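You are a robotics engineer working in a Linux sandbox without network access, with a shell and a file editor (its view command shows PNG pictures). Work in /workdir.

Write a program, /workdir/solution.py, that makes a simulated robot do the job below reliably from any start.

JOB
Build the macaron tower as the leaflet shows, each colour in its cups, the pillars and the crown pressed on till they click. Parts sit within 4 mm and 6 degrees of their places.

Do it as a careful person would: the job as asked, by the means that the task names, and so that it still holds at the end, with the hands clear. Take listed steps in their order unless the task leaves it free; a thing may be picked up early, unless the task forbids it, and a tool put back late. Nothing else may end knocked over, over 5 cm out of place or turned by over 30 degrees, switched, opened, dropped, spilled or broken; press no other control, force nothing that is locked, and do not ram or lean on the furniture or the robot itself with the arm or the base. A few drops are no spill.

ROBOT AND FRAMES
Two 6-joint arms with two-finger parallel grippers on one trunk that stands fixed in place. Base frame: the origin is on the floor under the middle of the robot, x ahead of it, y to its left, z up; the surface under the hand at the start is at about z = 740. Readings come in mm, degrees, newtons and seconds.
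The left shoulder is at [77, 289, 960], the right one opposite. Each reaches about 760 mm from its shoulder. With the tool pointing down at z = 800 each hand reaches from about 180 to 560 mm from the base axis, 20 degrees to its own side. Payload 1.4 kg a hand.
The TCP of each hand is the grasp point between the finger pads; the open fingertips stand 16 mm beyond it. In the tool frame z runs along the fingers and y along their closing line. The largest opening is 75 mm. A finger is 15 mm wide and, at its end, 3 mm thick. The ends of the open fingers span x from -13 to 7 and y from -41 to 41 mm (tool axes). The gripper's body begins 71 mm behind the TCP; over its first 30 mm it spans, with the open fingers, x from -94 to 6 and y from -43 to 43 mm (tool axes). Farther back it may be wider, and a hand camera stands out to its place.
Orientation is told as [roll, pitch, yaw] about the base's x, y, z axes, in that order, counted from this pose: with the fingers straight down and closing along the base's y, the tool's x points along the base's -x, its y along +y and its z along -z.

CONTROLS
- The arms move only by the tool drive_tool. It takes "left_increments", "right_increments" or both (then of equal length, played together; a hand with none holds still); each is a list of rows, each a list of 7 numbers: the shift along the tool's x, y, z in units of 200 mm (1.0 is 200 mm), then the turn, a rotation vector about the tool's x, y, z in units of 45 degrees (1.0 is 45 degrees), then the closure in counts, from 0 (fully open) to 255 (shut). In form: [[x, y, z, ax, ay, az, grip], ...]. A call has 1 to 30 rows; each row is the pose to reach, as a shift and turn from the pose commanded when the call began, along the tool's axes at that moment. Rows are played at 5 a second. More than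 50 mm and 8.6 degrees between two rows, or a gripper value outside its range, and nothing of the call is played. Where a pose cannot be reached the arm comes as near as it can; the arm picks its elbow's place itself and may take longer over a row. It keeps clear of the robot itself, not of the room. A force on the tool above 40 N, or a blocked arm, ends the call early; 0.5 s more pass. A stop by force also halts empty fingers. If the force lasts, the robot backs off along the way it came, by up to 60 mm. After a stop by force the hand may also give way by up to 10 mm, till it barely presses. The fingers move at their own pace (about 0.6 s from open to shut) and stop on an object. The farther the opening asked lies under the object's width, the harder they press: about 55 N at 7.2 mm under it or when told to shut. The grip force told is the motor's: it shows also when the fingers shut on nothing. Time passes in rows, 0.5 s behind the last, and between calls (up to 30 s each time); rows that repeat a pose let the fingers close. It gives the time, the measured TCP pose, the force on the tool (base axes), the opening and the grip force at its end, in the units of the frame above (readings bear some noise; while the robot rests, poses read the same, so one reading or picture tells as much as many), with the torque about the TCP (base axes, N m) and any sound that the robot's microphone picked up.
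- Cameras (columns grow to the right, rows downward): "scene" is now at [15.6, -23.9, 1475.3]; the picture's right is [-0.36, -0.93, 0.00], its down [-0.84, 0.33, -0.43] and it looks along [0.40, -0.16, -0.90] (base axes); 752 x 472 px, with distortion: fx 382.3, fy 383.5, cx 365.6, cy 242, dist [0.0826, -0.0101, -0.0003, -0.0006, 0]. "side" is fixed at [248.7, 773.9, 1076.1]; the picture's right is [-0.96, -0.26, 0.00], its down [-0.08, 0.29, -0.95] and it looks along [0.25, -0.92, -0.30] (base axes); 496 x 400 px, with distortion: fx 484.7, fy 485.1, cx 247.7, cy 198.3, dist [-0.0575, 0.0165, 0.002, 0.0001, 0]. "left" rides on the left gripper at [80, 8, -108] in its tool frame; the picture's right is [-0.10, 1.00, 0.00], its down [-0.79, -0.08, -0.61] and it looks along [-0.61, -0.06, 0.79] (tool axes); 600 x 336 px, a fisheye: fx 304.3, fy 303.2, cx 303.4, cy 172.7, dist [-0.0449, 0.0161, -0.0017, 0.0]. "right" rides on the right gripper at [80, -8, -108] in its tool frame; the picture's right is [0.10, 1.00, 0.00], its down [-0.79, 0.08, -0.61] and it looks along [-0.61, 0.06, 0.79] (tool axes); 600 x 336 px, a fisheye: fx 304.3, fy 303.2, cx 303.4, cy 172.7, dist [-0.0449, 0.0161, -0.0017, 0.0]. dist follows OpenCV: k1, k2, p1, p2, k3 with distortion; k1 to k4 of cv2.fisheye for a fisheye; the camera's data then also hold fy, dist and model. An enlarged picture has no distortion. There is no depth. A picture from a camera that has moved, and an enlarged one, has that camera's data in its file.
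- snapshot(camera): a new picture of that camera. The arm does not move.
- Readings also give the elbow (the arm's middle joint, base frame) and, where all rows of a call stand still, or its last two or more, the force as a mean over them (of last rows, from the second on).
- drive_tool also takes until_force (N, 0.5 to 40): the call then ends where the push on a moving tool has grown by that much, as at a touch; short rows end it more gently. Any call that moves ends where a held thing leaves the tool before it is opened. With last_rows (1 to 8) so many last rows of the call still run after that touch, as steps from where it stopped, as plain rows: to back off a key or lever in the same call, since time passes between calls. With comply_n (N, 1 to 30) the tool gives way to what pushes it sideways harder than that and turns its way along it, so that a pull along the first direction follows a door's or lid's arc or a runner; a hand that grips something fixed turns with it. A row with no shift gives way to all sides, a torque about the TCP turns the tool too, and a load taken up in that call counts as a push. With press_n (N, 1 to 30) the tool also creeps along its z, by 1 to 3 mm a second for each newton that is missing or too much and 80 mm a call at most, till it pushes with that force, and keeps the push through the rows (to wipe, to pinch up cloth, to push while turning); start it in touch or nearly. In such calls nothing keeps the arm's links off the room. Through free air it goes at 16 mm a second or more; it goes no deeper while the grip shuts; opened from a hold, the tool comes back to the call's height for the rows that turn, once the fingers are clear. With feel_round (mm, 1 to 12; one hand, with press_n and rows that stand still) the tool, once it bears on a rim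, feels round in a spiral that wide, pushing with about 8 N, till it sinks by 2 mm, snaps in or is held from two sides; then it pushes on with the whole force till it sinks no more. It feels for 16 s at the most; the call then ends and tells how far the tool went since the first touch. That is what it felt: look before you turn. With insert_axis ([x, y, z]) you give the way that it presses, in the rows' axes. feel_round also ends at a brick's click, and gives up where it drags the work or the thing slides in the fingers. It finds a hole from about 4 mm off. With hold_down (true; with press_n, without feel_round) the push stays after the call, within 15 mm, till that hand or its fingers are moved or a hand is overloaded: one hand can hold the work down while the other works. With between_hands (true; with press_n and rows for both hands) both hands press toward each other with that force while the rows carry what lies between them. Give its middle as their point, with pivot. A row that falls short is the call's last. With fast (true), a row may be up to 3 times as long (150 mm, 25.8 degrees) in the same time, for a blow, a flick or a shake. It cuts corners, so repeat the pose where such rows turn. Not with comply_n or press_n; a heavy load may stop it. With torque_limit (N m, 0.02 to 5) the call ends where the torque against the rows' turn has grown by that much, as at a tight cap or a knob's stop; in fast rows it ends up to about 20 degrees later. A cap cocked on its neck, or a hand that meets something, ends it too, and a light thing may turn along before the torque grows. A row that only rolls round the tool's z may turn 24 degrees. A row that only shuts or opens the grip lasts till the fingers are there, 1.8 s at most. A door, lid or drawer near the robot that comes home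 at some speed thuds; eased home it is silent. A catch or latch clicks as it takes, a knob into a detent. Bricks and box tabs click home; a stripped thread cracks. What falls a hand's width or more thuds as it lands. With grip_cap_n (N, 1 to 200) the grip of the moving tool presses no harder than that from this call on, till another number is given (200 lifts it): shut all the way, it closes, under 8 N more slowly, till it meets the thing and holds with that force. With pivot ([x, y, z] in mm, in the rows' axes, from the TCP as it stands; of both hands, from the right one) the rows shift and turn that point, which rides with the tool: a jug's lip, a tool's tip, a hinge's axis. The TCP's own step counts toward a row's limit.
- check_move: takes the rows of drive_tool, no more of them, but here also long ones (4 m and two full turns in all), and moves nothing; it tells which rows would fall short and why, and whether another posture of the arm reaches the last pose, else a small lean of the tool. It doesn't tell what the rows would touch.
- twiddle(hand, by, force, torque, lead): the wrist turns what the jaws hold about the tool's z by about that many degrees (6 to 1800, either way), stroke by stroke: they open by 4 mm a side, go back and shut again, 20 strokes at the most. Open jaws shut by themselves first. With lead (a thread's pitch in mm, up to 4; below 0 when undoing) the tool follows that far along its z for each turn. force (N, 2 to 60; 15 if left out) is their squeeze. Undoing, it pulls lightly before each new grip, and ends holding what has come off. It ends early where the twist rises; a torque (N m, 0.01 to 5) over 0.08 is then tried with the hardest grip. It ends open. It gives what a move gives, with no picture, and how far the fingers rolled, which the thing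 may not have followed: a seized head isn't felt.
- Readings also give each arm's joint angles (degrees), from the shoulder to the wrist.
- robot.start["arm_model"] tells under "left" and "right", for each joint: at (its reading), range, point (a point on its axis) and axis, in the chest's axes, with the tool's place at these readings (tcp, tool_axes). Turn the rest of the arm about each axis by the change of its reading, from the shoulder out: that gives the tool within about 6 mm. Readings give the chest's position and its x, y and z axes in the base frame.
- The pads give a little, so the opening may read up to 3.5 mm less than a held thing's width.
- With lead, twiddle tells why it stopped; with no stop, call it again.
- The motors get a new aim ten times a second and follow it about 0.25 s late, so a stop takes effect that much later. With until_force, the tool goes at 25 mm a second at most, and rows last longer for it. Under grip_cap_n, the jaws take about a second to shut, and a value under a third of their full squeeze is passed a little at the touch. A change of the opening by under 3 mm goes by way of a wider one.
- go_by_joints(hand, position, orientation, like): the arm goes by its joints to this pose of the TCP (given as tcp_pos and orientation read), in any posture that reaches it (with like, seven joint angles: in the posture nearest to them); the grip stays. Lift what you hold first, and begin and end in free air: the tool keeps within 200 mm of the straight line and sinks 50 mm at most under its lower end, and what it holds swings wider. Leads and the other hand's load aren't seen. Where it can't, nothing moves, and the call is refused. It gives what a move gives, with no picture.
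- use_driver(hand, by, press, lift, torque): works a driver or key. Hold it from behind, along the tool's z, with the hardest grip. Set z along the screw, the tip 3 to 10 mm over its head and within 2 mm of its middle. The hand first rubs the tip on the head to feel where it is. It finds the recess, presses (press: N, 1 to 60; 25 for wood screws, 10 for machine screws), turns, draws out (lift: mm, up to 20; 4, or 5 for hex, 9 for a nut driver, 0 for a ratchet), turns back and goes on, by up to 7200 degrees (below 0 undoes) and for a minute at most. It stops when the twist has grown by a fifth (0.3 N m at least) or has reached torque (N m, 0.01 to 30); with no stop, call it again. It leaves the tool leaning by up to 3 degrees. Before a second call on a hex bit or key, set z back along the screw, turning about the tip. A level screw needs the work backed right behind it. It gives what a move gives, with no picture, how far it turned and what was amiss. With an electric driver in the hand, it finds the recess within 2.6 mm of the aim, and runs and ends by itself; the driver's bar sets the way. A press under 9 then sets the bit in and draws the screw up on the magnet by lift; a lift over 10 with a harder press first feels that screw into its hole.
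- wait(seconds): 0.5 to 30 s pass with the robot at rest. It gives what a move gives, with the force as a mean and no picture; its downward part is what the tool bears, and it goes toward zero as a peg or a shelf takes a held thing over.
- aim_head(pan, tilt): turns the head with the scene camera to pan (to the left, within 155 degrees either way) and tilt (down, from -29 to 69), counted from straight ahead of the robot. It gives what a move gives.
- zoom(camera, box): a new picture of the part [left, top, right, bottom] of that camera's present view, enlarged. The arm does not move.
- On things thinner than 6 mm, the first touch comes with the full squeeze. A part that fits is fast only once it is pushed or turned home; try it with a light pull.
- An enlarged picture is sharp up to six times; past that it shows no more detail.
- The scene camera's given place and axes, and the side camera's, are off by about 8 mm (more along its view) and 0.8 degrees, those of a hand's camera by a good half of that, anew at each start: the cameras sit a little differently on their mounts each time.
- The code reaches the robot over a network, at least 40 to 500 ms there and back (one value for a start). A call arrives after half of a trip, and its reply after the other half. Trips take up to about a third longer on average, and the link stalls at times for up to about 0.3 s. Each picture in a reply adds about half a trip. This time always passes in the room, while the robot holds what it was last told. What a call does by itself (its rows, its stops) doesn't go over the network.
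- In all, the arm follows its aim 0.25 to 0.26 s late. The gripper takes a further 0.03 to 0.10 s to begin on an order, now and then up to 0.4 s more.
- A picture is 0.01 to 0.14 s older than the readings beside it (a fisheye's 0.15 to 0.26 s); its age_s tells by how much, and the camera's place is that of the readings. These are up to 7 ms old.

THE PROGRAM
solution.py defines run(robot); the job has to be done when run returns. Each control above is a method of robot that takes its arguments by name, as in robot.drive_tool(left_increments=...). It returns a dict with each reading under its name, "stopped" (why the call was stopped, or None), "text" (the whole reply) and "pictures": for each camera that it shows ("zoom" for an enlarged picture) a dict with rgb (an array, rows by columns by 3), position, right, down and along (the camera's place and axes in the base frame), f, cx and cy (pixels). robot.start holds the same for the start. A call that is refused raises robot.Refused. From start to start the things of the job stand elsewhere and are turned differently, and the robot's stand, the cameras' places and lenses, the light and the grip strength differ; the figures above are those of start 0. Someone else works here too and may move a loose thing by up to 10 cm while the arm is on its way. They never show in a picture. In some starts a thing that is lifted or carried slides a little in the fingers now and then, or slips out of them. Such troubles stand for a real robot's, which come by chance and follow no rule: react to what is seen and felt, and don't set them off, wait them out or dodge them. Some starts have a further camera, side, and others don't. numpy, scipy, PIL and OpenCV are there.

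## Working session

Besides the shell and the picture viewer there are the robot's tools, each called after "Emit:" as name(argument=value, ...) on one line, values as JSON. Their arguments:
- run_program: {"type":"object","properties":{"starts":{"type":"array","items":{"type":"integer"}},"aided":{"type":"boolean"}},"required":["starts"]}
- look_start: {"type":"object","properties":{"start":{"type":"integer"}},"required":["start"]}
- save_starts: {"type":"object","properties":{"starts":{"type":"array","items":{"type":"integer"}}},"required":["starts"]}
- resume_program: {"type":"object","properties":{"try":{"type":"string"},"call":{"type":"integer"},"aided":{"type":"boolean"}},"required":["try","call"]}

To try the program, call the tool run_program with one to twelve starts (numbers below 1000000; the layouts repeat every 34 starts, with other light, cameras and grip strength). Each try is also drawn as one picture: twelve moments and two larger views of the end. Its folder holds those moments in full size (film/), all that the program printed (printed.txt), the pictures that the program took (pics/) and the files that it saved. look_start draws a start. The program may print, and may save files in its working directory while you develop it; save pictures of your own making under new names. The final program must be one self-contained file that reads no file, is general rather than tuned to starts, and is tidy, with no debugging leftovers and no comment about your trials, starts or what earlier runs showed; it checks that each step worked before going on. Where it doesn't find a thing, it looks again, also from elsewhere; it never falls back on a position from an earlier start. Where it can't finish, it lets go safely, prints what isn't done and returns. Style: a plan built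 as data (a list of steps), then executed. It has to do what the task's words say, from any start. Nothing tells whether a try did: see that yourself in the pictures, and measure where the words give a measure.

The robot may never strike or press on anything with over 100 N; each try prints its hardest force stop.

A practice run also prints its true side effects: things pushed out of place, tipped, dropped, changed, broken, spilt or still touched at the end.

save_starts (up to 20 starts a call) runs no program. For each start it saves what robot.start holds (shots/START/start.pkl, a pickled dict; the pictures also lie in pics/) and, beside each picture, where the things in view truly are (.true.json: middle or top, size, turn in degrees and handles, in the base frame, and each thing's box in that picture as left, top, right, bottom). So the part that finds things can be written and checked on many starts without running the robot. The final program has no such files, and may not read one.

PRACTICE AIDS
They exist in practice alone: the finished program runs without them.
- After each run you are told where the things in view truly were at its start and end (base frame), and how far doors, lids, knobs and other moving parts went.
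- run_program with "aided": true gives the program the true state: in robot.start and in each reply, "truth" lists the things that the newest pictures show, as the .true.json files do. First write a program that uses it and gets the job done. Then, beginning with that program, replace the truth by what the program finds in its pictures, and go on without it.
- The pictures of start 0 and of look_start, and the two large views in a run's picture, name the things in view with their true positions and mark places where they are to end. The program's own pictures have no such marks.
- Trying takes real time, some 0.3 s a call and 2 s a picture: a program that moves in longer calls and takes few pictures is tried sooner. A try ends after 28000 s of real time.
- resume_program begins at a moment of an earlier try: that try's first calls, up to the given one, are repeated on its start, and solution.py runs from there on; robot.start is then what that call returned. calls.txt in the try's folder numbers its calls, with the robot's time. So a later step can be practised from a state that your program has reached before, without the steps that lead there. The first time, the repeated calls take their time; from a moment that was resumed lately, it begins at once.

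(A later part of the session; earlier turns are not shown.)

```bash
cd /workdir; cat src/70_grasp.py; cat src/60_survey.py
```

```text
# ---------------------------------------------------------------------------------------------- choosing grasps

@dataclass(frozen=True)
class Grip:
    width: float      # of the part, where the pads hold it
    low: float        # the fingertips' height above its underside
    depth: float      # where its axis crosses the fingers, along the tool's z
    rise: float       # how far above the grasp the hand stops to look
    force: float


GRIPS = {
    "large tier": Grip(30, 11.5, 11, 45, 60), "small tier": Grip(30, 11.5, 11, 45, 60),
    "long pillar": Grip(26, 30, 4, 80, 60), "short pillar": Grip(26, 15, 4, 78, 60),
    "crown": Grip(48, 29, 6, 45, 60),
    **{flavour: Grip(41, 8, 10.5, 45, 25) for flavour in FLAVOURS},
}
PLAY = 14.0       # how much wider than a part the fingers open
BEARINGS = np.arange(0, 360, 15)
FINGERTIP = np.array([(7, 0, 16), (-2.5, 0, 16), (-10.9, 0, 8)])
# A slant tells how far the hand leans and is rolled, and how far short of a part's middle the fingertips stay.
EASY_SLANTS = [(lean, 0, 0) for lean in (0, 10, 20, -10, 30, -20)]
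STEEP_SLANTS = EASY_SLANTS + [(38, 0, 0), (-28, 0, 0), (45, 0, 0)]
FAR_SLANTS = STEEP_SLANTS + [(49, 0, 4)]
UTMOST_SLANTS = FAR_SLANTS + [(51, 14, 5), (51, -14, 5), (55, 25, 5), (55, -25, 5)]
SURE_BEND = 36.0  # with a straighter elbow a grasp may miss
# Where the fingertips bear on a macaron to drag it: behind its middle, beyond it, and above its underside.
DRAG_SPOTS = ((27, 5, 17), (22, 3, 22), (17, 0, 24), (13.5, 0, 25))
DRAG_PRESS = 5.0  # how far under their touch the fingertips aim while they drag a thing
DRAG_SLIP = 12.0  # how much less than the fingertips the thing moves


def grasp_on(name, bearing, slant):
    """The tool's pose, in a part's own axes."""
    grip, axes, short = GRIPS[name], tool_axes(bearing, *slant[:2]), slant[2]
    x, y, _ = grip.depth * axes[:, 2] + short * toward(bearing)
    return Pose([-x, -y, grip.low + short - (FINGERTIP @ axes[2]).min()], axes)


def touches_at(point, shoulder):
    """Poses in which the shut fingertips touch a far point, with the hand on its side."""
    for lean, roll, swing in itertools.product((42, 50, 57, 63, 68), (90, -90, 110, -110, 70, -70), (0, 12, -12)):
        axes = tool_axes(heading(point - shoulder) + swing, lean, roll)
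        yield Pose(point + 2 * UP - axes @ FINGERTIP[:2].mean(0), axes), abs(abs(roll) - 90) / 5


def strain(q):
    spare = np.minimum(q - JOINT_RANGE[:, 0], JOINT_RANGE[:, 1] - q).min()
    return max(10 - spare, 0) / 2 + max(45 - q[2], 0) / 5 + abs(q[4] - 90) / 15 + abs(q[5]) / 70


class Site:
    """Tells how awkward it is for a hand to take or leave a part at a pose, among the given things."""

    def __init__(self, hand, name, pose, things, opening=None, least_bend=0.0):
        self.hand, self.name, self.pose, self.least_bend, self.known = hand, name, pose, least_bend, {}
        spheres = hand.tool_spheres(GRIPS[name].width + PLAY if opening is None else opening)
        self.gaps = hand.gaps(spheres, things, hand.other.joints_near(hand.other.rest))
        self.caution = np.clip(0.7 + np.hypot(spheres[:, 0], spheres[:, 2] - 16) / 60, 1, 3.2)

    def cost(self, grasp):
        tool, worst = self.pose @ grasp, 0.0
        snags = sum(rows_between(tool, snag) < 3.5 and flat_distance(tool.p, snag.p) < 40 for snag in self.hand.snags)
        for share in (0, 1, 0.4):
            q = self.hand.joints_for(tool.shifted(share * GRIPS[self.name].rise * UP), 4.0)
            if q is None or q[2] < self.least_bend or snags > 2:
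                return np.inf
            gaps = self.gaps(q)
            room = min((gaps[:len(self.caution)] / self.caution).min(), gaps[len(self.caution):].min() / 3.5, 7.0)
            if room < 1.5:
                return np.inf
            worst = max(worst, 30 / room - 30 / 7 + strain(q))
        return worst + 15 * snags

    def costs(self, slant):
        """The cost from each bearing."""
        if slant not in self.known:
            self.known[slant] = np.array([self.cost(grasp_on(self.name, bearing, slant)) for bearing in BEARINGS])
        return self.known[slant]


@dataclass
class Way:
    """How a thing is moved: by which hand, with which grasp or touch, and to which pose."""
    cost: float
    hand: Hand
    grasp: Pose
    goal: Pose
    dragged: bool = False


def cheapest(ways):
    return min(filter(None, ways), key=lambda way: way.cost, default=None)


def way_between(start, end, slants):
    """The best way for a hand from one site to another. A tier has to arrive with its cups as they are wanted."""
    name, best = start.name, None
    period = 360 // len(SHAPES[name].cups) if SHAPES[name].colour == "white" else 15
    mismatch = np.where((BEARINGS[:, None] - BEARINGS) % period, np.inf, 0)
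    for slant in slants:
        effort = (abs(slant[0]) + 2 * abs(slant[1])) / (6 if name in FLAVOURS else 3) + 2 * (start.hand.name == "left")
        if (best is None or effort < best.cost) and np.isfinite(start.costs(slant)).any():
            costs = effort + start.costs(slant)[:, None] + end.costs(slant) + mismatch
            take, put = np.unravel_index(costs.argmin(), costs.shape)
            if costs[take, put] < (best.cost if best else np.inf):
                goal = end.pose @ Pose([0, 0, 0], about_z(BEARINGS[put] - BEARINGS[take]))
                best = Way(costs[take, put], start.hand, grasp_on(name, BEARINGS[take], slant), goal)
    return best


def margins(room, points, others):
    """How far points on the table lie from the other things, the tray's rim, the leaflet and the table's edge."""
    x, y, _ = room.leaflet.local(points).T
    return np.min([np.hypot(*(points - other.pose.p).T[:2]) - other.shape.radius - 20 * other.built for other in others]
                  + [np.abs(room.outside_tray(points) + 6) - 6, -room.outside_table(points),
                     np.maximum(-x, np.abs(y) - LEAFLET_HALF_WIDTH)], axis=0)


def free_spots(room, thing):
    """Level places with room for a thing, those that suit the right hand first."""
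    spots = np.moveaxis(np.mgrid[215:640:28, -680:380:28, TABLE:TABLE + 1], 0, -1).reshape(-1, 3)
    margin = margins(room, spots, [other for other in room.things if other is not thing]) - thing.shape.radius
    cost = (0.25 * np.linalg.norm(spots - thing.pose.p, axis=1) + 2 * np.maximum(30 - margin, 0)
            + np.maximum(np.hypot(*(spots - SHOULDER["right"]).T[:2]) - 430, 0) + np.maximum(260 - spots[:, 0], 0))
    return [Pose([*spots[index, :2], room.ground(spots[index])]) for index in np.argsort(cost) if margin[index] > 14]


class Planner:
    """Finds ways to move one thing, as if some of the others were not there."""

    def __init__(self, hands, thing, without=()):
        self.hands, self.room, self.thing = hands, hands[0].room, thing
        self.others = [other for other in self.room.things if other is not thing and other not in without]
        self.starts = self.sites(thing.pose, SURE_BEND)

    def sites(self, pose, least_bend=0.0):
        things = [Thing(self.thing.name, pose), *self.others]
        return [Site(hand, self.thing.name, pose, things, least_bend=least_bend) for hand in self.hands]

    def way(self, starts, ends, slants):
        return cheapest(way_between(start, end, slants) for start, end in zip(starts, ends))

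    def direct(self, goal):
        return self.way(self.starts, self.sites(goal), EASY_SLANTS)

    def carry(self, goal, slants=None):
        """A way to a free spot from which the goal is easier."""
        slants = slants or (FAR_SLANTS if self.thing.name in FLAVOURS else STEEP_SLANTS)
        if not self.way(self.starts, self.starts, slants):
            return None
        ends, found, halfway = self.sites(goal), [], None
        for spot in free_spots(self.room, self.thing):
            if flat_distance(spot.p, self.thing.pose.p) > 60:
                way = self.way(self.starts, self.sites(Pose(spot.p, about_z(self.thing.pose.yaw))), slants)
                onward = way and self.way(self.sites(way.goal), ends, EASY_SLANTS)
                halfway = halfway or way
                if onward:
                    way.cost += onward.cost
                    found.append(way)
            if len(found) == 5:
                break
        return cheapest(found) or halfway

    def reach_for(self, goal):
        """Like carry, but at the very end of the arms' reach."""
        self.starts = self.sites(self.thing.pose)
        return self.carry(goal, UTMOST_SLANTS if self.thing.name in FLAVOURS else STEEP_SLANTS)

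    def pulls(self, shoulder):
        """The free ways along the table that bring a far thing nearer to a shoulder, as (direction, length), the
        best first."""
        place = self.thing.pose.p
        least = min(margins(self.room, place[None], self.others)[0] - 1, self.thing.shape.radius + 2)
        found = []
        for way in circle(48):
            path = place + np.arange(0, 170, 4)[:, None] * way
            path = path[np.cumprod(margins(self.room, path, self.others) > least) > 0]
            gain = flat_distance(place, shoulder) - np.maximum(np.hypot(*(path - shoulder).T[:2]), 660)
            if gain.max() > 3:
                found.append((np.max(gain / (30 + 4 * np.arange(len(path)))), way, 4 * gain.argmax()))
        return [(way, length) for _, way, length in sorted(found, key=lambda pull: -pull[0])]

    def drag(self, _):
        """A way to pull a far thing a little nearer with the shut fingertips, which bear on the rear of a macaron,
        or in a tier's foremost cup."""
        thing, place = self.thing, self.thing.pose.p
        shoulder = SHOULDER["left" if self.room.leaflet.local(place)[1] > 0 else "right"]
        for way, length in self.pulls(shoulder) if thing.shape.colour != "gold" else []:
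            if thing.name in FLAVOURS:
                spots = [place - behind * way + beyond * toward(heading(place - shoulder)) + UP * z
                         for behind, beyond, z in DRAG_SPOTS]
                stroke = min(length, 16)
            else:
                spots, stroke = [max(thing.pose.at(cup_places(thing.name)), key=way.dot)], min(length, 40)
            goal = thing.pose.shifted((stroke + DRAG_SLIP) * way)
            for spot in spots:
                found = cheapest(itertools.chain(*(self.drags(hand, spot, goal) for hand in self.hands)))
                if np.isfinite(found.cost):
                    return found
        return None

    def drags(self, hand, spot, goal):
        sites = [Site(hand, self.thing.name, pose, self.others, 0) for pose in (self.thing.pose, goal)]
        for pose, effort in touches_at(spot, SHOULDER[hand.name]):
            touch = self.thing.pose.inverse() @ pose
            yield Way(effort + max(site.cost(touch) for site in sites), hand, touch, goal, True)

    def aside(self, hand):
        """A free spot at which the hand can leave the thing, as it holds it."""
        turns, options = [Pose([0, 0, 0], about_z(bearing)) for bearing in BEARINGS], []
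        for spot in free_spots(self.room, self.thing):
            site = self.sites(spot)[self.hands.index(hand)]
            costs = [site.cost(turned @ hand.hold.inverse()) for turned in turns]
            if np.isfinite(min(costs)):
                options.append((min(costs) + 0.3 * len(options), spot @ turns[np.argmin(costs)]))
            if len(options) == 12:
                break
        if not options:
            raise Trouble(f"there is no room to put the {self.thing.name} down")
        return min(options, key=lambda option: option[0])[1]


# ---------------------------------------------------------------------------------------------- getting to know the room

FINGER_BOX = [170, 60, 430, 320]
ROLLS = (0, 45, -45, 90, -90)
FIRST_LOOKS = ((250, -230, 1010, 0, 0), (300, -330, 1030, -10, 15), (230, -100, 1020, -20, 5))
SURVEY = {"right": ((310, -20), (330, -520), (560, -620)), "left": ((600, 90), (330, 100), (340, 290), (600, 290))}
SEARCH = {"right": ((330, -20), (330, -250), (330, -520), (560, -620), (520, -350), (540, -60)),
          "left": ((330, 100), (600, 90), (340, 290), (600, 290))}


def colour_cast(view):
    """How far the camera shifts tints, told by the table's."""
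    samples, cast = tints(view.rgb[(view.value > 50) & (view.hand_mask == 0)]) - TINT["table"], view.hand.cast
    for width in (0.17, 0.1, 0.06, 0.06):
        near = samples[np.linalg.norm(samples - cast, axis=1) < width]
        cast = np.median(near, axis=0) if len(near) else cast
    return cast


def sight_base(view):
    for guess in plate_guesses(view, "base", view.hand_mask):
        fit = fit_part(view, "base", guess, [30, 30, 30, 9, 9, 9], reach=5.0)
        if fit.share > 0.7 and fit.count > 180:
            return fit
    return None


def sightings_of(room, views):
    """Each thing's place in each view that shows it well."""
    for view, thing in itertools.product(views, room.things):
        if view.shows(thing.pose.p):
            spread = [30, 30, 30, 9, 9, 9] if thing.shape.colour == "white" else [30, 30, 30, 1, 1, 1]
            fit = sight(room, view, thing, spread, 8.0)
            if fit.share > 0.7 and fit.count > (120 if thing.shape.colour == "white" else 32):
                yield view, thing, fit


def calibrate(room, sightings, views):
    """Fits the arms' errors and the things' places so that all sightings agree and show things standing level."""
    hands = list({view.hand.name: view.hand for view, _, _ in sightings}.values())
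    things = list({id(thing): thing for _, thing, _ in sightings}.values())
    size = len(ERRORS_LIKELY)
    data = []
    for view, thing, fit in sightings:
        white = thing.shape.colour == "white"
        floor = [0.7, 0.7, 0.7, 0.2, 0.2, 0.15] if white else [1, 1, 1, 2, 2, 90]
        doubt = np.linalg.inv(fit.information + 1e-4 * np.eye(6)) + np.diag(floor) ** 2
        sight = unit(fit.pose.p - view.camera.p)
        doubt[:3, :3] += np.outer(sight, sight) * (0.004 if white else 0.03) ** 2 * np.sum((fit.pose.p - view.camera.p) ** 2)
        data.append((view, thing, view.tool.inverse() @ fit.pose, np.linalg.inv(np.linalg.cholesky(doubt))))
    for width in (30, 6, 3, 3):
        slopes = {}
        for view in views:
            view.place()
            nudged = (true_pose(view.hand.name, view.joints, view.hand.errors + way) for way in 0.01 * np.eye(size))
            slopes[id(view)] = np.array([view.tool.change_to(pose) for pose in nudged]).T / 0.01
        spread = np.r_[np.tile(ERRORS_SPREAD, len(hands)), np.tile([100, 100, 100, 100], len(things))]
        spread[size * len(hands) + 2::4] = [1.5 if thing.name in FLAVOURS else 0.3 for thing in things]
        matrix = [np.diag(1 / spread)]
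        misses = [np.r_[np.concatenate([ERRORS_LIKELY - hand.errors for hand in hands]),
                        np.ravel([[0, 0, room.ground(t.pose.p) - t.pose.p[2], 0] for t in things])] / spread]
        for view, thing, relative, weight in data:
            pose, slope = view.tool @ relative, slopes[id(view)]
            yaw = pose.yaw - wrap(pose.yaw - thing.pose.yaw, 360 / max(len(thing.shape.cups), 1))
            miss = weight @ pose.change_to(Pose(thing.pose.p, about_z(yaw)))
            row = np.zeros((6, len(spread)))
            first = size * hands.index(view.hand)
            row[:, first:first + size] = slope
            row[:3, first:first + size] += np.cross(np.radians(slope[3:].T), pose.p - view.tool.p).T
            row[[0, 1, 2, 5], size * len(hands) + 4 * things.index(thing) + np.arange(4)] = -1
            trust = (1 + miss @ miss / width ** 2) ** -0.5
            matrix.append(trust * weight @ row)
            misses.append(trust * miss)
        change = np.linalg.lstsq(np.vstack(matrix), np.concatenate(misses), rcond=None)[0]
        for index, hand in enumerate(hands):
            hand.errors = hand.errors + change[size * index:size * (index + 1)]
        for thing, (x, y, z, yaw) in zip(things, change[size * len(hands):].reshape(-1, 4)):
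            thing.pose = thing.pose.nudged([x, y, z, 0, 0, yaw])
    for view in views:
        view.place()


def viewpoints(hand, point, distances, rolls=(0,), pitches=(0, 12, 25), margin=30):
    """Free poses from which the hand sees a point, with their joint angles."""
    bearing, clear = heading(point - SHOULDER[hand.name]), hand.clearance()
    for distance, pitch, roll, swing in itertools.product(distances, pitches, rolls, (0, 25, -25)):
        pose = hand.pose_to_see(point, distance, tool_axes(bearing + swing, pitch, roll))
        q = hand.joints_for(pose, 8.0)
        if (q is not None and q[2] > 35 and pose.p[0] > 190 and hand.room.is_in_sight(pose.at(hand.mount.p), point)
                and clear(q) > margin):
            yield pose, q


def look_at(hand, point, distances=(380, 320, 450, 540), rolls=ROLLS):
    """Takes a picture of a point from wherever the hand can get to; None where it cannot."""
    for roll in rolls:
        for pose, _ in viewpoints(hand, point, distances, (roll,)):
            hand.travel(pose)
            return hand.look()
    return None


def prepare(hand, sightings, views):
    """Calibrates a hand's camera and, by sightings of the base, its arm."""
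    room = hand.room
    if room.things:
        poses = [pose for pose, _ in viewpoints(hand, room.one("base").pose.p, (400, 460, 540), pitches=(15, 30, 40))]
    else:
        poses = [Pose([x, y, z], tool_axes(bearing, pitch)) for x, y, z, bearing, pitch in FIRST_LOOKS]
    for index, pose in enumerate(poses[:5]):
        hand.travel(pose)
        if index == 0:
            hand.mount, error = fit_mount(hand.look(FINGER_BOX), hand.mount)
            if error > 2:
                raise Trouble(f"the {hand.name} camera does not show the fingers")
        view = hand.look()
        hand.cast = colour_cast(view)
        views.append(view)
        fit = sight_base(view)
        if fit:
            break
    else:
        raise Trouble("the base is not to be seen")
    if not room.things:
        room.things.append(Thing("base", Pose([*fit.pose.p[:2], TABLE], about_z(fit.pose.yaw))))
        room.leaflet = Pose([fit.pose.p[0] + 90, 0, TABLE])
    base = room.one("base")
    sightings.append((view, base, fit))
    calibrate(room, sightings, views)
    options = list(viewpoints(hand, base.pose.p, (260, 330, 400, 480), (-85, -45, 0, 45, 85), (-12, 5, 22, 38)))
    visited = [view.joints]
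    for _ in range(min(len(options), 5)):
        visited.append(max((q for _, q in options), key=lambda q: min(
            np.linalg.norm((q - other) * [1.5, 1, 1, 1, 1.5, 0.4]) for other in visited)))
    for q in sorted(visited[1:], key=lambda q: q[5]):
        hand.follow(hand.route(q))
        views.append(hand.look())
        fit = sight_base(views[-1])
        if fit:
            sightings.append((views[-1], base, fit))
    calibrate(room, sightings, views)


def map_out(room, views):
    """Finds everything that the views show. The things found refine the calibration, and with that the small
    ones are sought afresh."""
    for _ in range(3):
        find_furniture(room, views)
        room.things = [thing for thing in room.things if thing.shape.colour == "white"]
        find_missing(room, views)
        calibrate(room, list(sightings_of(room, views)), views)
    find_furniture(room, views)
    room.unexplored_top = TABLE


def survey(room, right, left):
    """Calibrates both hands and finds everything on the table."""
    sightings, views = [], []
    left.park()
    for hand in right, left:
        prepare(hand, sightings, views)
        views += filter(None, [look_at(hand, np.array([x, y, TABLE])) for x, y in SURVEY[hand.name]])
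        hand.park()
    map_out(room, views)
```

```bash
cd /workdir; cat src/80_build.py; cat dev/y13.py; cat dev/pl.py
```

```text
# ---------------------------------------------------------------------------------------------- building

ATTEMPTS = 12
CLOSE_BOX = [190, 20, 415, 245]
PIN_LENGTH = 14.0
DROP = 3.5
MOST_OFF = (2.0, 2.3, 2.6, 2.9, 3.2)     # how far off a macaron may sit, from attempt to attempt
PECKS = [np.zeros(3)] + [toward(angle) * radius for radius in (1.8, 3.4) for angle in range(0, 360, 60)]


def place_for(step, room):
    """Where a step's part belongs."""
    action, _, host_name, *cup = step
    host = room.one(host_name)
    if action == "fill":
        offset = toward(cup[0]) * host.shape.cup_circle + UP * host.shape.floor
    else:
        offset = UP * host.shape.seat
    return Pose(host.pose.at(offset), room.one("base").pose.R)


class Builder:
    def __init__(self, robot):
        self.room, readings = Room(), dict(robot.start)
        self.hands = right, left = [Hand(robot, name, readings, self.room) for name in ("right", "left")]
        right.other, left.other = left, right
        self.done, self.lost_at = {}, None

    # ---- seeing

    def look(self, hand):
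        view = hand.look()
        review(self.room, view)
        return view

    def views_of(self, hand, thing, first=None):
        """Pictures of a thing: from the given pose if that may show it, then from other sides."""
        if first and self.room.is_in_sight(first.at(hand.mount.p), thing.pose.p):
            if np.linalg.norm(hand.pose.p - first.p) > 6:
                hand.travel(first)
            yield self.look(hand)
        for distances, rolls in (((210, 250, 300), (0, 60, -60, 90, -90)), ((330, 400), (-70, 70, 0))):
            for pose, _ in viewpoints(hand, thing.pose.p, distances, rolls, (0, 15, -12, 30, 42), 15):
                hand.travel(pose)
                yield self.look(hand)
                break

    def lose(self, thing):
        self.room.things.remove(thing)
        self.lost_at = np.array([*thing.pose.p[:2], self.room.ground(thing.pose.p)])

    def locate(self, hand, thing, first):
        """Finds out just where a loose thing is."""
        for view in self.views_of(hand, thing, first):
            if flat_distance(thing.pose.p, self.room.deck.pose.p) < 100:
                sight_tower(self.room, view)
            for reach in (6, 16):
                fit = sight(self.room, view, thing, [reach, reach, 2, 1, 1, reach], reach)
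                if fit.good and filled(view, thing.name, fit.pose, self.room.around(fit.pose.p, [thing])) > 0.5:
                    thing.pose = upright(fit.pose)
                    return
        self.lose(thing)
        raise Trouble(f"the {thing.name} is not where it was")

    def sight_load(self, view):
        """Corrects how the load lies in the fingers."""
        hand, load = view.hand, view.hand.load
        if load.shape.colour != "white":
            view = hand.look(CLOSE_BOX)
        for spread, reach in (([1.5, 0.5, 1.5, 0.5, 2, 1], 3.0), ([6, 1, 6, 2, 8, 8], 10.0)):
            fit = fit_part(view, load.name, load.pose, spread, self.room.around(load.pose.p, [load]), reach, view.tool.R)
            if fit.good:
                load.pose, hand.hold = fit.pose, view.tool.inverse() @ fit.pose
                return
        raise Trouble(f"the {load.name} does not show between the fingers")

    def find_tower(self, hand):
        """Looks for the tower from farther off, in case it has been shifted."""
        for roll in (0, 50, -50):
            view = look_at(hand, self.room.one("base").pose.p, rolls=(roll,))
            if view and (sight_tower(self.room, view) or seek_tower(self.room, view)):
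                return

    def search(self, names):
        """Looks for missing things: round the place where one was lost, then over the whole table."""
        looks = [(hand, np.array([x, y, TABLE]), ROLLS) for hand in self.hands for x, y in SEARCH[hand.name]]
        if self.lost_at is not None:
            nearest = min(self.hands, key=lambda hand: flat_distance(SHOULDER[hand.name], self.lost_at))
            looks = [(nearest, self.lost_at, (roll,)) for roll in (0, 70, -70)] + looks
        views = []
        for hand, point, rolls in looks:
            if not any(missing(self.room)[name] for name in names):
                break
            hand.other.park()
            views = [*views[-2:], *filter(None, [look_at(hand, point, rolls=rolls)])]
            find_missing(self.room, views)

    # ---- handling

    def grasp(self, thing, way):
        hand, grip, expected = way.hand, GRIPS[thing.name], thing.pose
        hand.other.park()
        if abs(hand.opening - grip.width - PLAY) > 2:
            hand.set_opening(grip.width + PLAY)
        self.locate(hand, thing, (expected @ way.grasp).shifted(grip.rise * UP))
        if flat_distance(expected.p, thing.pose.p) > 12 or abs(wrap(expected.yaw - thing.pose.yaw)) > 8:
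            raise Trouble(f"the {thing.name} has been moved")
        grasp = thing.pose @ way.grasp
        if flat_distance(hand.pose.p, grasp.p) > 15 or rows_between(hand.pose, grasp.shifted(grip.rise * UP)) > 1:
            hand.travel(grasp.shifted(grip.rise * UP))
        hand.lower(grasp)
        hand.set_opening(0, grip_cap_n=grip.force)
        if not -5 < hand.opening - grip.width < 4:
            hand.snag(f"the fingers did not close on the {thing.name}")
        jolt = hand.pose.p - grasp.p
        hold = hand.pose.inverse() @ thing.pose.shifted(jolt - np.clip(jolt, -8, 8))
        hand.load, hand.hold, thing.host = thing, hold.shifted([0, -hold.at(UP * grip.low)[1], 0]), None

    def take(self, thing, way):
        self.grasp(thing, way)
        way.hand.rise(GRIPS[thing.name].rise)

    def let_go(self, hand):
        thing, grip = hand.load, GRIPS[hand.load.name]
        hand.set_opening(grip.width + PLAY)
        thing.pose, hand.load = upright(thing.pose), None
        hand.rise(grip.rise)

    def put_down(self, hand, goal):
        hand.travel(goal.shifted(40 * UP) @ hand.hold.inverse())
        depth = 12
        with contextlib.suppress(Trouble):
            self.sight_load(self.look(hand))
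            depth = 3
        tool = goal @ hand.hold.inverse()
        hand.glide(tool.shifted(12 * UP))
        hand.glide(tool.shifted(-depth * UP), 0.2, touching=True)
        if hand.pose.p[2] > tool.p[2] + 14:
            hand.snag(f"something is under the {hand.load.name}")
        self.let_go(hand)

    def drag(self, thing, way):
        hand, expected = way.hand, thing.pose
        hand.other.park()
        hand.set_opening(0, grip_cap_n=25)
        self.locate(hand, thing, (expected @ way.grasp).shifted(45 * UP))
        if flat_distance(expected.p, thing.pose.p) > 12:
            raise Trouble(f"the {thing.name} has been moved")
        touch, pull = thing.pose @ way.grasp, way.goal.p - expected.p
        hand.travel(touch.shifted(35 * UP))
        hand.glide(touch.shifted(12 * UP), 0.2)
        hand.settle(touch.shifted(12 * UP), 3.0)
        start = touch.shifted(-DRAG_PRESS * UP)
        hand.glide(start, 0.2, touching=True)
        hand.glide(start.shifted(pull), 0.12, start, touching=True)
        thing.pose = thing.pose.shifted(pull - DRAG_SLIP * unit(pull))
        hand.rise(45)
        with contextlib.suppress(Trouble):
            self.locate(hand, thing, hand.pose)

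    def line_up(self, step, way, height):
        """Brings the load above its place. Gives the tool's pose with the load in that place."""
        hand = way.hand
        hand.travel(way.goal.shifted(height * UP) @ hand.hold.inverse())
        view = self.look(hand)
        self.sight_load(view)
        if not sight_tower(self.room, view) and step[0] != "stack":
            hand.snags.append(hand.pose)
            self.find_tower(hand)
            raise Trouble("the tower does not show where it was")
        return Pose(place_for(step, self.room).p, way.goal.R) @ hand.hold.inverse()

    def fill(self, step, way):
        """A macaron is dropped the last bit into a tier, which gives way to it; elsewhere it is nestled in."""
        hand, goal = way.hand, self.line_up(step, way, 35)
        hand.lower(goal.shifted(DROP * UP), 1.2)
        if "tier" not in step[2]:
            middle = Pose((goal @ hand.hold).p)
            path = [hand.joints_near(Pose(middle.p - 6 * UP, about_z(angle)) @ middle.inverse() @ goal)
                    for angle in (0, 4, 0, -4, 0)]
            hand.follow([hand.joints] + path, 0.25, touching=True)

    def thread(self, hand, goal, top):
        """Lowers the load over a pin whose tip it meets at a height above its goal, feeling about for the hole.
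        Gives the goal at which it went over."""
        for peck in PECKS:
            above = goal.shifted(peck + (top + 4) * UP)
            hand.glide(above)
            hand.settle(above, 1.0)
            hand.glide(goal.shifted(peck + (top - 10) * UP), 0.1, touching=True)
            if hand.pose.p[2] < goal.p[2] + top - 6:
                return goal.shifted(peck)
        hand.snag(f"the {hand.load.name} does not go over its pin")

    def press(self, step, way):
        hand = way.hand
        hand.clicked = False
        goal = self.thread(hand, self.line_up(step, way, 55), PIN_LENGTH)
        hand.push(goal, (5, 10, 15, 21, 28), lambda: hand.clicked)

    def stack(self, step, way):
        hand = way.hand
        goal = self.thread(hand, self.line_up(step, way, 60), PIN_LENGTH + hand.load.shape.seat)
        hand.push(goal, (1, 7, 14), lambda: hand.pose.p[2] < goal.p[2] + 5)

    def untwist(self, most_twist):
        """Turns the top plate back where it has been turned, by the macarons that sit in it."""
        for step, thing in reversed(self.done.items()):
            deck, twist = self.room.deck, self.room.twist
            if abs(twist) > most_twist and thing.host is deck and thing.name in FLAVOURS:
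                way = Planner(self.hands, thing).direct(thing.pose)
                if way:
                    back = about_z(-np.clip(twist + np.sign(twist), -15, 15))
                    self.grasp(thing, way)
                    way.hand.glide(Pose(deck.pose.p, back) @ Pose(-deck.pose.p) @ way.hand.pose, 0.1, touching=True)
                    self.let_go(way.hand)
                    self.inspect(step, way.hand, thing, MOST_OFF[-1])

    def inspect(self, step, hand, thing, most_off):
        """Makes sure that a part sits in its place, and from then on counts it as part of the tower."""
        host, is_macaron = self.room.one(step[2]), step[0] == "fill"
        if not is_macaron:
            thing.pose, thing.host = place_for(step, self.room), host
        for view in self.views_of(hand, thing, hand.pose):
            if sight_tower(self.room, view):
                if not is_macaron and sight(self.room, view, thing, [3, 3, 3, 0.5, 0.5, 1], 4.0).good:
                    return
                place = place_for(step, self.room)
                thing.pose = Pose([*thing.pose.p[:2], place.p[2]], thing.pose.R)
                fit = is_macaron and sight(self.room, hand.look(CLOSE_BOX), thing, [3, 3, 0.3, 0.5, 0.5, 0.1], 5.0)
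                if fit and fit.good:
                    thing.pose = upright(fit.pose)
                    if flat_distance(thing.pose.p, place.p) > most_off:
                        raise Trouble(f"the {thing.name} macaron sits askew")
                    thing.host = host
                    return
        self.lose(thing)
        raise Trouble(f"the {thing.name} is not to be seen in its place")

    # ---- the steps

    def move(self, thing, way):
        if way.dragged:
            self.drag(thing, way)
        else:
            self.take(thing, way)
            self.put_down(way.hand, way.goal)

    def in_the_way(self, thing, method, goal):
        """The fewest neighbours without which a method of moving the thing would work."""
        neighbours = sorted((other for other in self.room.things if other is not thing and not other.built
                             and flat_distance(other.pose.p, thing.pose.p) < 190 + other.shape.radius),
                            key=lambda other: flat_distance(other.pose.p, thing.pose.p))
        if not method(Planner(self.hands, thing, neighbours), goal):
            return []
        for other in neighbours[::-1]:
            if method(Planner(self.hands, thing, set(neighbours) - {other}), goal):
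                neighbours.remove(other)
        return neighbours

    def moves_for(self, thing, goal):
        """Moves that would help to bring a thing nearer, as (thing, method), the surest first."""
        obstacles = []
        for method in Planner.carry, Planner.drag, Planner.reach_for:
            yield thing, method
            for other in self.in_the_way(thing, method, goal):
                obstacles.append(other)
                yield other, Planner.carry
        yield from itertools.product(obstacles, (Planner.drag, Planner.reach_for))

    def bring_nearer(self, thing, goal):
        for moved, method in self.moves_for(thing, goal):
            way = method(Planner(self.hands, moved), goal)
            if way:
                return self.move(moved, way)
        raise Trouble(f"the {thing.name} is out of reach")

    def make_room(self):
        """Carries away whatever the growing tower would put out of reach."""
        future = Room()
        future.things.append(self.room.one("base"))
        for step in PLAN:
            goal = place_for(step, future)
            for thing in self.room.loose(step[1]) if step in self.to_do[1:] else []:
                if flat_distance(thing.pose.p, goal.p) < 200 + thing.shape.radius:
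                    planner = Planner(self.hands, thing)
                    planner.others += future.things
                    hemmed_in = planner.sites(thing.pose)
                    way = not planner.way(hemmed_in, hemmed_in, EASY_SLANTS) and planner.carry(goal)
                    if way:
                        self.move(thing, way)
            future.things.append(Thing(step[1], goal))

    def fetch(self, step):
        """Takes up a step's part, after bringing it nearer where needed. Gives the way to its place."""
        name = step[1]
        for _ in range(20):
            self.search([name])
            goal = place_for(step, self.room)
            things = sorted(self.room.loose(name), key=lambda thing: flat_distance(thing.pose.p, goal.p))
            if not things:
                raise Trouble(f"the {name} is not to be seen")
            for thing in things:
                way = Planner(self.hands, thing).direct(goal)
                if way:
                    self.take(thing, way)
                    return way
            self.bring_nearer(min(things, key=lambda thing: thing.pose.p[0]), goal)
        raise Trouble(f"the {name} does not come within reach")

    def attempt(self, step, most_off):
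        self.make_room()
        way = self.fetch(step)
        thing = way.hand.load
        getattr(self, step[0])(step, way)
        self.let_go(way.hand)
        self.inspect(step, way.hand, thing, most_off)
        self.done[step] = thing
        self.untwist(2.5 if step[2] == self.room.deck.name and step[0] == "fill" else 4.5)

    def free_hands(self):
        """Leaves each hand open and empty, above the work."""
        for hand in self.hands:
            if hand.load and hand.opening < GRIPS[hand.load.name].width - 8:
                self.lose(hand.load)
                hand.load = None
            if not hand.load and hand.grip == 255:
                hand.set_opening(max(hand.opening + PLAY, 40))
            if hand.clearance()(hand.joints) < 15:
                hand.glide(hand.pose.shifted(45 * UP))
            if hand.load:
                self.put_down(hand, Planner(self.hands, hand.load).aside(hand))

    @property
    def to_do(self):
        return [step for step in PLAN if step not in self.done or not self.done[step].built]

    def carry_out(self):
        """Works through the plan. A step that does not come off is tried again."""
        tries, in_trouble = Counter(), False
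        while self.to_do:
            step = self.to_do[0]
            tries[step] += 1
            try:
                if in_trouble:
                    self.free_hands()
                self.attempt(step, MOST_OFF[min(tries[step], len(MOST_OFF)) - 1])
                in_trouble = False
            except Trouble:
                in_trouble = True
                if tries[step] >= ATTEMPTS:
                    raise

    def build(self):
        survey(self.room, *self.hands)
        self.search(list(missing(self.room)))
        base = self.room.one("base")
        base.pose = Pose(base.pose.p, about_z(-90 + wrap(base.pose.yaw + 90, 60)))
        self.carry_out()

    def withdraw(self):
        """Puts down whatever is held, and takes both hands away from the work."""
        for _ in range(3):
            with contextlib.suppress(Trouble):
                self.free_hands()
                for hand in self.hands:
                    hand.park()
                return
        print("The hands could not be taken back to their rest.")


def run(robot):
    builder = Builder(robot)
    try:
        builder.build()
        print("The tower is built.")
    except Trouble as trouble:
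        print(f"Stopped, since {trouble}. Not done:", "; ".join(" ".join(map(str, step)) for step in builder.to_do))
    finally:
        builder.withdraw()
exec(open('/workdir/dev/base.py').read());include('map')
np.set_printoptions(precision=0,suppress=True,linewidth=200)
b,s=builder('031_start14',0);t=b.room.one('long pillar');print(t.pose.p,b.room.one('base').pose.p)
P=Planner(b.hands,t);S=P.starts[0];h=S.hand
for lean in (20,10,0,-10,-20,-28,-36,-45):
  o=[]
  for be in BEARINGS:
    q=h.joints_for(t.pose@grasp_on(t.name,be,(lean,0,0)),4.)
    if q is not None:
        g=S.gaps(q);r=g[:len(S.caution)]/S.caution;o.append((round(min(r.min(),g[len(S.caution):].min()/3.5),1),int(be),int(r.argmin())))
  print(lean,[(float(a),b_,c) for a,b_,c in sorted(o)[::-1][:3]],S.costs((lean,0,0)).min())
print(h.tool_spheres(40)[[0,15,28,29,30,31,62,63,64,65,70,71,73,74,78,79]])
# pl.py RUN[:call]... : plays the rest of the plan on the model alone
exec(open('/workdir/dev/base.py').read());include('map')
np.set_printoptions(precision=0,suppress=True,linewidth=200)
def slant_of(w): return 'lean %.0f tilt %.0f'%(np.degrees(np.arccos(-w.grasp.R[2,2])),np.degrees(np.arcsin(w.grasp.R[2,1])))
def play(b,s,quiet=True):
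    def move(t,w):
        d=lambda p:flat_distance(p,SHOULDER[w.hand.name])
        if not quiet or d(t.pose.p)>675 or t.name!=cur[0][1]: print('   ','DRAG' if w.dragged else 'carry',t.name,t.pose.p[:2],'%.0f'%d(t.pose.p),w.hand.name,slant_of(w),'cost %.0f'%w.cost,'->',w.goal.p[:2],'%.0f'%d(w.goal.p))
        t.pose=w.goal.shifted(-DRAG_SLIP*unit(w.goal.p-t.pose.p)) if w.dragged else w.goal
    held=[];cur=[None];b.move=move;b.search=lambda n:None;b.take=lambda t,w:held.append(t)
    for h in b.hands: h.snags=[];h.load=None
    for step in PLAN[s['step']:]:
        cur[0]=step;b.done={x:b.room.one("base") for x in PLAN[:PLAN.index(step)]}
        b.make_room()
        try: w=b.fetch(step)
        except Trouble as e: print('   FAIL',step,e);return False
        t=held[-1];t.pose=place_for(step,b.room);t.host=b.room.one(step[2])
        if w.cost>16: print('    hard',step,w.hand.name,slant_of(w),'%.0f'%w.cost)
    return True
if __name__=='__main__':
  for a in sys.argv[1:]:
    run,_,c=a.partition(':');b,s=builder(run,int(c) if c else None);t=time.time();print(a);play(b,s);print('    %.0f s'%(time.time()-t),flush=True)
```

```bash
cd /workdir; sed -n 290,368p src/40_room.py; cat dev/wrap.py; cat dev/full.py; cat dev/ed.py
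```

```text
    return needed - Counter(thing.name for thing in room.things)


def is_vacant(room, name, pose, but=()):
    if room.table and room.outside_table(pose.p) > 10:
        return False
    return all(flat_distance(pose.p, thing.pose.p) > thing.shape.radius + SHAPES[name].radius - 10
               for thing in room.things if abs(thing.pose.p[2] - pose.p[2]) < 11 and thing not in but)


def find_missing(room, views):
    """Adds to the room whichever of the missing things the views show. A part is sought after those that it
    could be taken for a piece of."""
    for group in (("base",), ("large tier",), ("small tier",), FLAVOURS + ("crown", "long pillar"), ("short pillar",)):
        found = []
        for name in (name for name in group if missing(room)[name]):
            settled = []
            for view, guess in ((view, guess) for view in views for guess in guesses(room, view, name)):
                if is_vacant(room, name, guess) and all(flat_distance(guess.p, place) > 22 for place in settled):
                    pose, score = examine(room, views, name, guess, view)
                    found.append((score, name, pose))
                    if score > 0.3:
                        settled.append(pose.p)
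                    if score > 0.5 and SHAPES[name].colour == "white":
                        break
        for score, name, pose in sorted(found, key=lambda entry: -entry[0]):
            if score > 0.08 and missing(room)[name] and is_vacant(room, name, pose):
                room.things.append(Thing(name, pose))


def sight(room, view, thing, spread, reach=6.0):
    """The fit of a thing near where it is thought to be."""
    return fit_part(view, thing.name, thing.pose, spread, room.around(thing.pose.p, [thing]), reach)


def review(room, view):
    """Takes note of loose things near the hand that have been moved."""
    unconfirmed = [thing for thing in room.things if not thing.built and thing is not view.hand.load
                   and flat_distance(thing.pose.p, view.tool.p) < 280
                   and not (view.shows(thing.pose.p) and sight(room, view, thing, [5, 5, 2, 1, 1, 4]).good)]
    for name in {thing.name for thing in unconfirmed}:
        for guess in guesses(room, view, name, unconfirmed):
            thing = min((thing for thing in unconfirmed if thing.name == name),
                        key=lambda thing: flat_distance(thing.pose.p, guess.p), default=None)
            if thing and flat_distance(thing.pose.p, guess.p) < 140 and is_vacant(room, name, guess, [thing]):
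                fit, quality = test_guess(room, view, name, guess, 9.0, [thing])
                if quality > 0.75 and fit.count > 30 and view.scale(guess.p) > 0.8:
                    if flat_distance(thing.pose.p, fit.pose.p) > 20 or flat_distance(fit.pose.p, view.tool.p) < 40:
                        thing.pose = upright(fit.pose)
                    unconfirmed.remove(thing)


def sight_tower(room, view, start=None):
    """Corrects the tower's place, and how its top plate is turned. Tells whether the picture showed them."""
    deck, tower = room.deck, [thing for thing in room.things if thing.built]
    parts = [thing for thing in tower if thing.pose.p[2] >= deck.pose.p[2] or thing.shape.colour == "gold"]
    level = deck.pose.shifted((TABLE - room.one("base").pose.p[2]) * UP) if start is None else start
    pieces = [piece.moved(level @ deck.pose.inverse()) for part in parts for piece in part.pieces()]
    for reach in (4.0, 10.0):
        fit = fit_outline(view, pieces, level, [reach, reach, 2.5, 0.3, 0.3, reach], room.around(deck.pose.p, parts), reach)
        if fit.good and fit.count > 50 and abs(fit.pose.p[2] - level.p[2]) < 10:
            motion, shift = upright(fit.pose) @ deck.pose.inverse(), fit.pose.p - deck.pose.p
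            for thing in tower:
                thing.pose = upright(motion @ thing.pose) if deck in (thing, thing.host) else thing.pose.shifted(shift)
            return True
    return False


def seek_tower(room, view):
    """Finds the tower where it has been shifted on the table."""
    base, deck, rim = room.one("base"), room.deck, SHAPES["base"].radius
    points = np.vstack([circle(60)[:, :2] * (rim + off) for off in (-14, -7, 9, 16)])
    cells = np.moveaxis(np.indices(MAP_SHAPE), 0, -1) * CELL + MAP_CORNER
    chart = table_map([view]) * (np.linalg.norm(cells - base.pose.p[:2], axis=-1) < rim + 140)
    place, _ = match_pattern(chart, points, np.sign(np.linalg.norm(points, axis=1) - rim), [0])
    return any(sight_tower(room, view, Pose(deck.pose.p + place.p - base.pose.p, about_z(deck.pose.yaw + twist)))
               for twist in (0, 12, -12, 24, -24))




# ---- dev wrapper: logs replies, can replay an earlier try
import pickle, time, traceback, json, glob, os
np.set_printoptions(precision=1, suppress=True, linewidth=200)
class Rec:
    def __init__(s, robot, replay=None, upto=10**9):
        s.robot = robot; s.log = []; s.old = []; s.Refused = getattr(robot, 'Refused', type('R', (Exception,), {})); s.upto = upto
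        if replay:
            s.old = pickle.load(open(f'/workdir/runs/{replay}/log.pkl', 'rb')); s.start = s.old[0]['r']
        else: s.start = robot.start
        s.log.append(dict(c='start', r=s.pack(s.start))); s.t0 = time.time(); s.inrobot = 0; s.truth = s.start.get('truth')
    def pack(s, r):
        r = dict(r); r['pictures'] = {k: {**p, 'rgb': p['rgb'] if isinstance(p['rgb'], bytes) else cv2.imencode('.png', p['rgb'])[1].tobytes()} for k, p in (r.get('pictures') or {}).items()}; return r
    def __getattr__(s, c):
        def f(**k):
            n = len(s.log); t = time.time()
            if n < len(s.old) and n <= s.upto:
                assert s.old[n]['c'] == c, (n, c, s.old[n]['c'])
                s.log.append(s.old[n]); r = dict(s.old[n]['r'])
                r['pictures'] = {a: {**p, 'rgb': cv2.imdecode(np.frombuffer(p['rgb'], 'u1'), 1)} for a, p in r['pictures'].items()}
            else:
                if s.robot is None: raise SystemExit('replay over')
                r = getattr(s.robot, c)(**k); s.log.append(dict(c=c, k=k, r=s.pack(r)))
            s.inrobot += time.time() - t
            if r.get('truth'): s.truth = r['truth']
            return r
        return f
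    def save(s):
        pickle.dump(s.log, open('log.pkl', 'wb')); print('calls', len(s.log), 'wall %.0f in robot %.0f' % (time.time() - s.t0, s.inrobot))
REC = None
def note(*a): print(f'[{len(REC.log)-1 if REC else 0}]', *a, file=NOTES, flush=True)
import sys
NOTES = sys.stdout
def setup(robot):
    room, readings = Room(), dict(robot.start)
    hands = {name: Hand(robot, name, readings, room) for name in SIDE}
    hands['left'].other, hands['right'].other = hands['right'], hands['left']
    return room, hands
def wrapped(main, replay=None, upto=10**9):
    def run(robot):
        global REC, NOTES
        REC = Rec(robot, replay, upto); NOTES = open('notes.txt', 'w')
        try: main(REC)
        except Exception as e: traceback.print_exc(file=NOTES); NOTES.flush(); print('EXC',repr(e))
        finally: REC.save()
    return run
REPLAY, UPTO, STATE, LAST = None, 10**9, None, 99
exec(open('/workdir/dev/cfg.py').read())
def pz(p): return None if p is None else (p.p.copy(), p.R.copy())
def zp(t): return None if t is None else Pose(*t)
def dump_state(b):
    r=b.room; ix=lambda t: None if t is None or t not in r.things else r.things.index(t)
    return dict(things=[(t.name,pz(t.pose),ix(t.host)) for t in r.things], furn=[pz(r.tray),pz(r.leaflet),pz(r.table)], half=r.table_half, top=r.unexplored_top,
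        hands={h.name:dict(errors=h.errors,mount=pz(h.mount),cast=h.cast,grip=h.grip,load=ix(h.load),hold=pz(h.hold),aim=h.aim,slack=h.slack,snags=[pz(x) for x in h.snags]) for h in b.hands}, readings={k:v for k,v in b.hands[0].readings.items() if k.startswith(('left_','right_'))})
def load_state(b,s):
    r=b.room; r.things=[Thing(n,zp(p)) for n,p,_ in s['things']]
    for t,(_,_,h) in zip(r.things,s['things']): t.host=None if h is None else r.things[h]
    r.tray,r.leaflet,r.table=map(zp,s['furn']); r.table_half=s['half']; r.unexplored_top=s['top']
    for h in b.hands:
        d=s['hands'][h.name]; h.errors,h.mount,h.cast,h.grip,h.hold,h.aim,h.slack=d['errors'],zp(d['mount']),d['cast'],d['grip'],zp(d['hold']),d['aim'],d['slack']
        h.snags=[zp(x) for x in d.get('snags',[])]; h.load=None if d['load'] is None else r.things[d['load']]
STATES={}; CUR=[]; VIEWS={}; BUILDER=None
def trace(owner,name,before=None,after=None):
    f=owner[name] if isinstance(owner,dict) else getattr(owner,name)
    def g(*a,**k):
        c=before(*a,**k) if before else None
        try: r=f(*a,**k)
        except Trouble as e:
            if not getattr(e,'told',0): note('  !! TROUBLE in',name,':',e); e.told=1
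            raise
        if after: after(r,c,*a,**k)
        return r
    owner.__setitem__(name,g) if isinstance(owner,dict) else setattr(owner,name,g)
def leanof(w): return round(float(np.degrees(np.arccos(-w.grasp.R[2,2]))))
def step_begin(b,step,*a):
    if CUR==[step]: return
    CUR[:]=[step]
    STATES[len(REC.log)-1]=dict(dump_state(b),step=PLAN.index(step)); pickle.dump(STATES,open('states.pkl','wb')); note('STEP',PLAN.index(step),step,'t',max(e['r'].get('t') or 0 for e in REC.log[-5:]))
    if PLAN.index(step)>=LAST: raise StopIteration('missing %s'%dict(missing(b.room)))
trace(Builder,'take',lambda b,t,w: note(' take',t.name,t.pose.p,w.hand.name,'lean',leanof(w),'cost %.1f'%w.cost,'->',w.goal.p),lambda r,c,b,t,w: note('  held w',w.hand.opening,'off',(w.grasp@w.hand.hold).p))
trace(Builder,'locate',lambda b,h,t,f:t.pose,lambda v,c,b,h,t,f: note('  located',t.name,c.change_to(t.pose)[[0,1,2,5]]))
trace(globals(),'sight_tower',lambda r,v,*a:r.deck.pose,lambda ok,c,r,v,*a: note('  tower',r.deck.name,c.change_to(r.deck.pose)[[0,1,2,5]],'z0 %.1f'%(r.one('base').pose.p[2]-TABLE),'twist %.1f'%wrap(r.deck.pose.yaw-r.one('base').pose.yaw),'' if ok else 'NOT SEEN'))
trace(globals(),'review',lambda r,v:{t:t.pose.p for t in r.things},lambda _,c,r,v:[note('  MOVED',t.name,c[t],t.pose.p) for t in c if flat_distance(c[t],t.pose.p)>6])
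trace(Builder,'drag',lambda b,t,w: note(' DRAG',t.name,t.pose.p,w.hand.name,'lean',leanof(w),'cost %.1f'%w.cost,'->',w.goal.p),lambda r,c,b,t,w: note('  dragged to',t.pose.p))
trace(Builder,'attempt',step_begin);trace(Builder,'free_hands');trace(Builder,'search',lambda b,n:any(missing(b.room)[x] for x in n) and note(' SEARCH',n))
trace(Hand,'set_opening',lambda h,*a,**k:h.pose,lambda r,c,h,o,**k: note('  jaw',o,c.change_to(h.pose)[:3]))
trace(Hand,'glide',None,lambda r,c,h,g,*a,**k: note('  touch',g.change_to(h.pose),'F',h.reading('contact_force')) if k.get('touching') else 0)
trace(Builder,'sight_load',lambda b,v: v.hand.hold,lambda r,c,b,v: note('  load',c.change_to(v.hand.hold)))
trace(Hand,'settle',lambda *a:len(REC.log),lambda r,c,h,g,*a,**k: note('  settled',len(REC.log)-c,g.change_to(h.pose)[:3]))
def after_look(v,c,h,*a,**k): VIEWS[len(REC.log)-1]=dump_state(BUILDER); pickle.dump(VIEWS,open('views.pkl','wb'))
trace(Hand,'look',None,after_look)
def after_call(r,c,h,control,**k):
    extra=[l for l in r.get('text','').split('\n') if l and not l.startswith(('t:','left_','right_','chest','head','left j','right j'))]
    if control=='drive_tool' and (extra or 'press_n' in k): note('  >>',{a:b for a,b in k.items() if 'incre' not in a and a!='insert_axis'},*extra,'at',h.pose.p,'F',h.reading('contact_force'))
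trace(Hand,'call',None,after_call);trace(Hand,'push',lambda h,*a:len(REC.log),lambda r,c,h,g,*a:note('  PUSHED',len(REC.log)-c))
def after_sight(f,c,r,v,t,sp,*a):
    if CUR and sp[0]==3: note('  VERDICT',t.name,place_for(CUR[0],r).change_to(f.pose)[:3],'%.2f %d'%(f.share,f.count))
trace(globals(),'sight',None,after_sight)
trace(Builder,'untwist',lambda b,m:abs(b.room.twist)>m and note(' UNTWIST',b.room.twist));trace(Builder,'find_tower',lambda b,h:note(' FIND TOWER'))
exec(open('/workdir/dev/more.py').read())
def main(robot):
    global BUILDER, survey, PLAN_TODO
    b=BUILDER=Builder(robot)
    if STATE:
        s=pickle.load(open(f'/workdir/runs/{STATE[0]}/states.pkl','rb'))[STATE[1]]; load_state(b,s)
        for step in PLAN[:s['step']]: b.done[step]=min((t for t in b.room.things if t.name==step[1] and t.built),key=lambda t:np.linalg.norm(t.pose.p-place_for(step,b.room).p))
        if len(STATE)>2: del PLAN[s['step']+STATE[2]:]
        b.carry_out()
    else: b.build()
    b.withdraw(); note('FINISHED')
    return b
run = wrapped(main, REPLAY, UPTO)

def sub(p,*pairs):
    p='/workdir/src/'+p;s=open(p).read()
    for a,b in pairs:
        assert a in s,(p,a)
        s=s.replace(a,b)
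    open(p,'w').write(s)
def cut(p,a,b,new):
    p='/workdir/src/'+p;s=open(p).read();i=s.index(a);j=s.index(b,i+1) if b else len(s);open(p,'w').write(s[:i]+new+s[j:])
```

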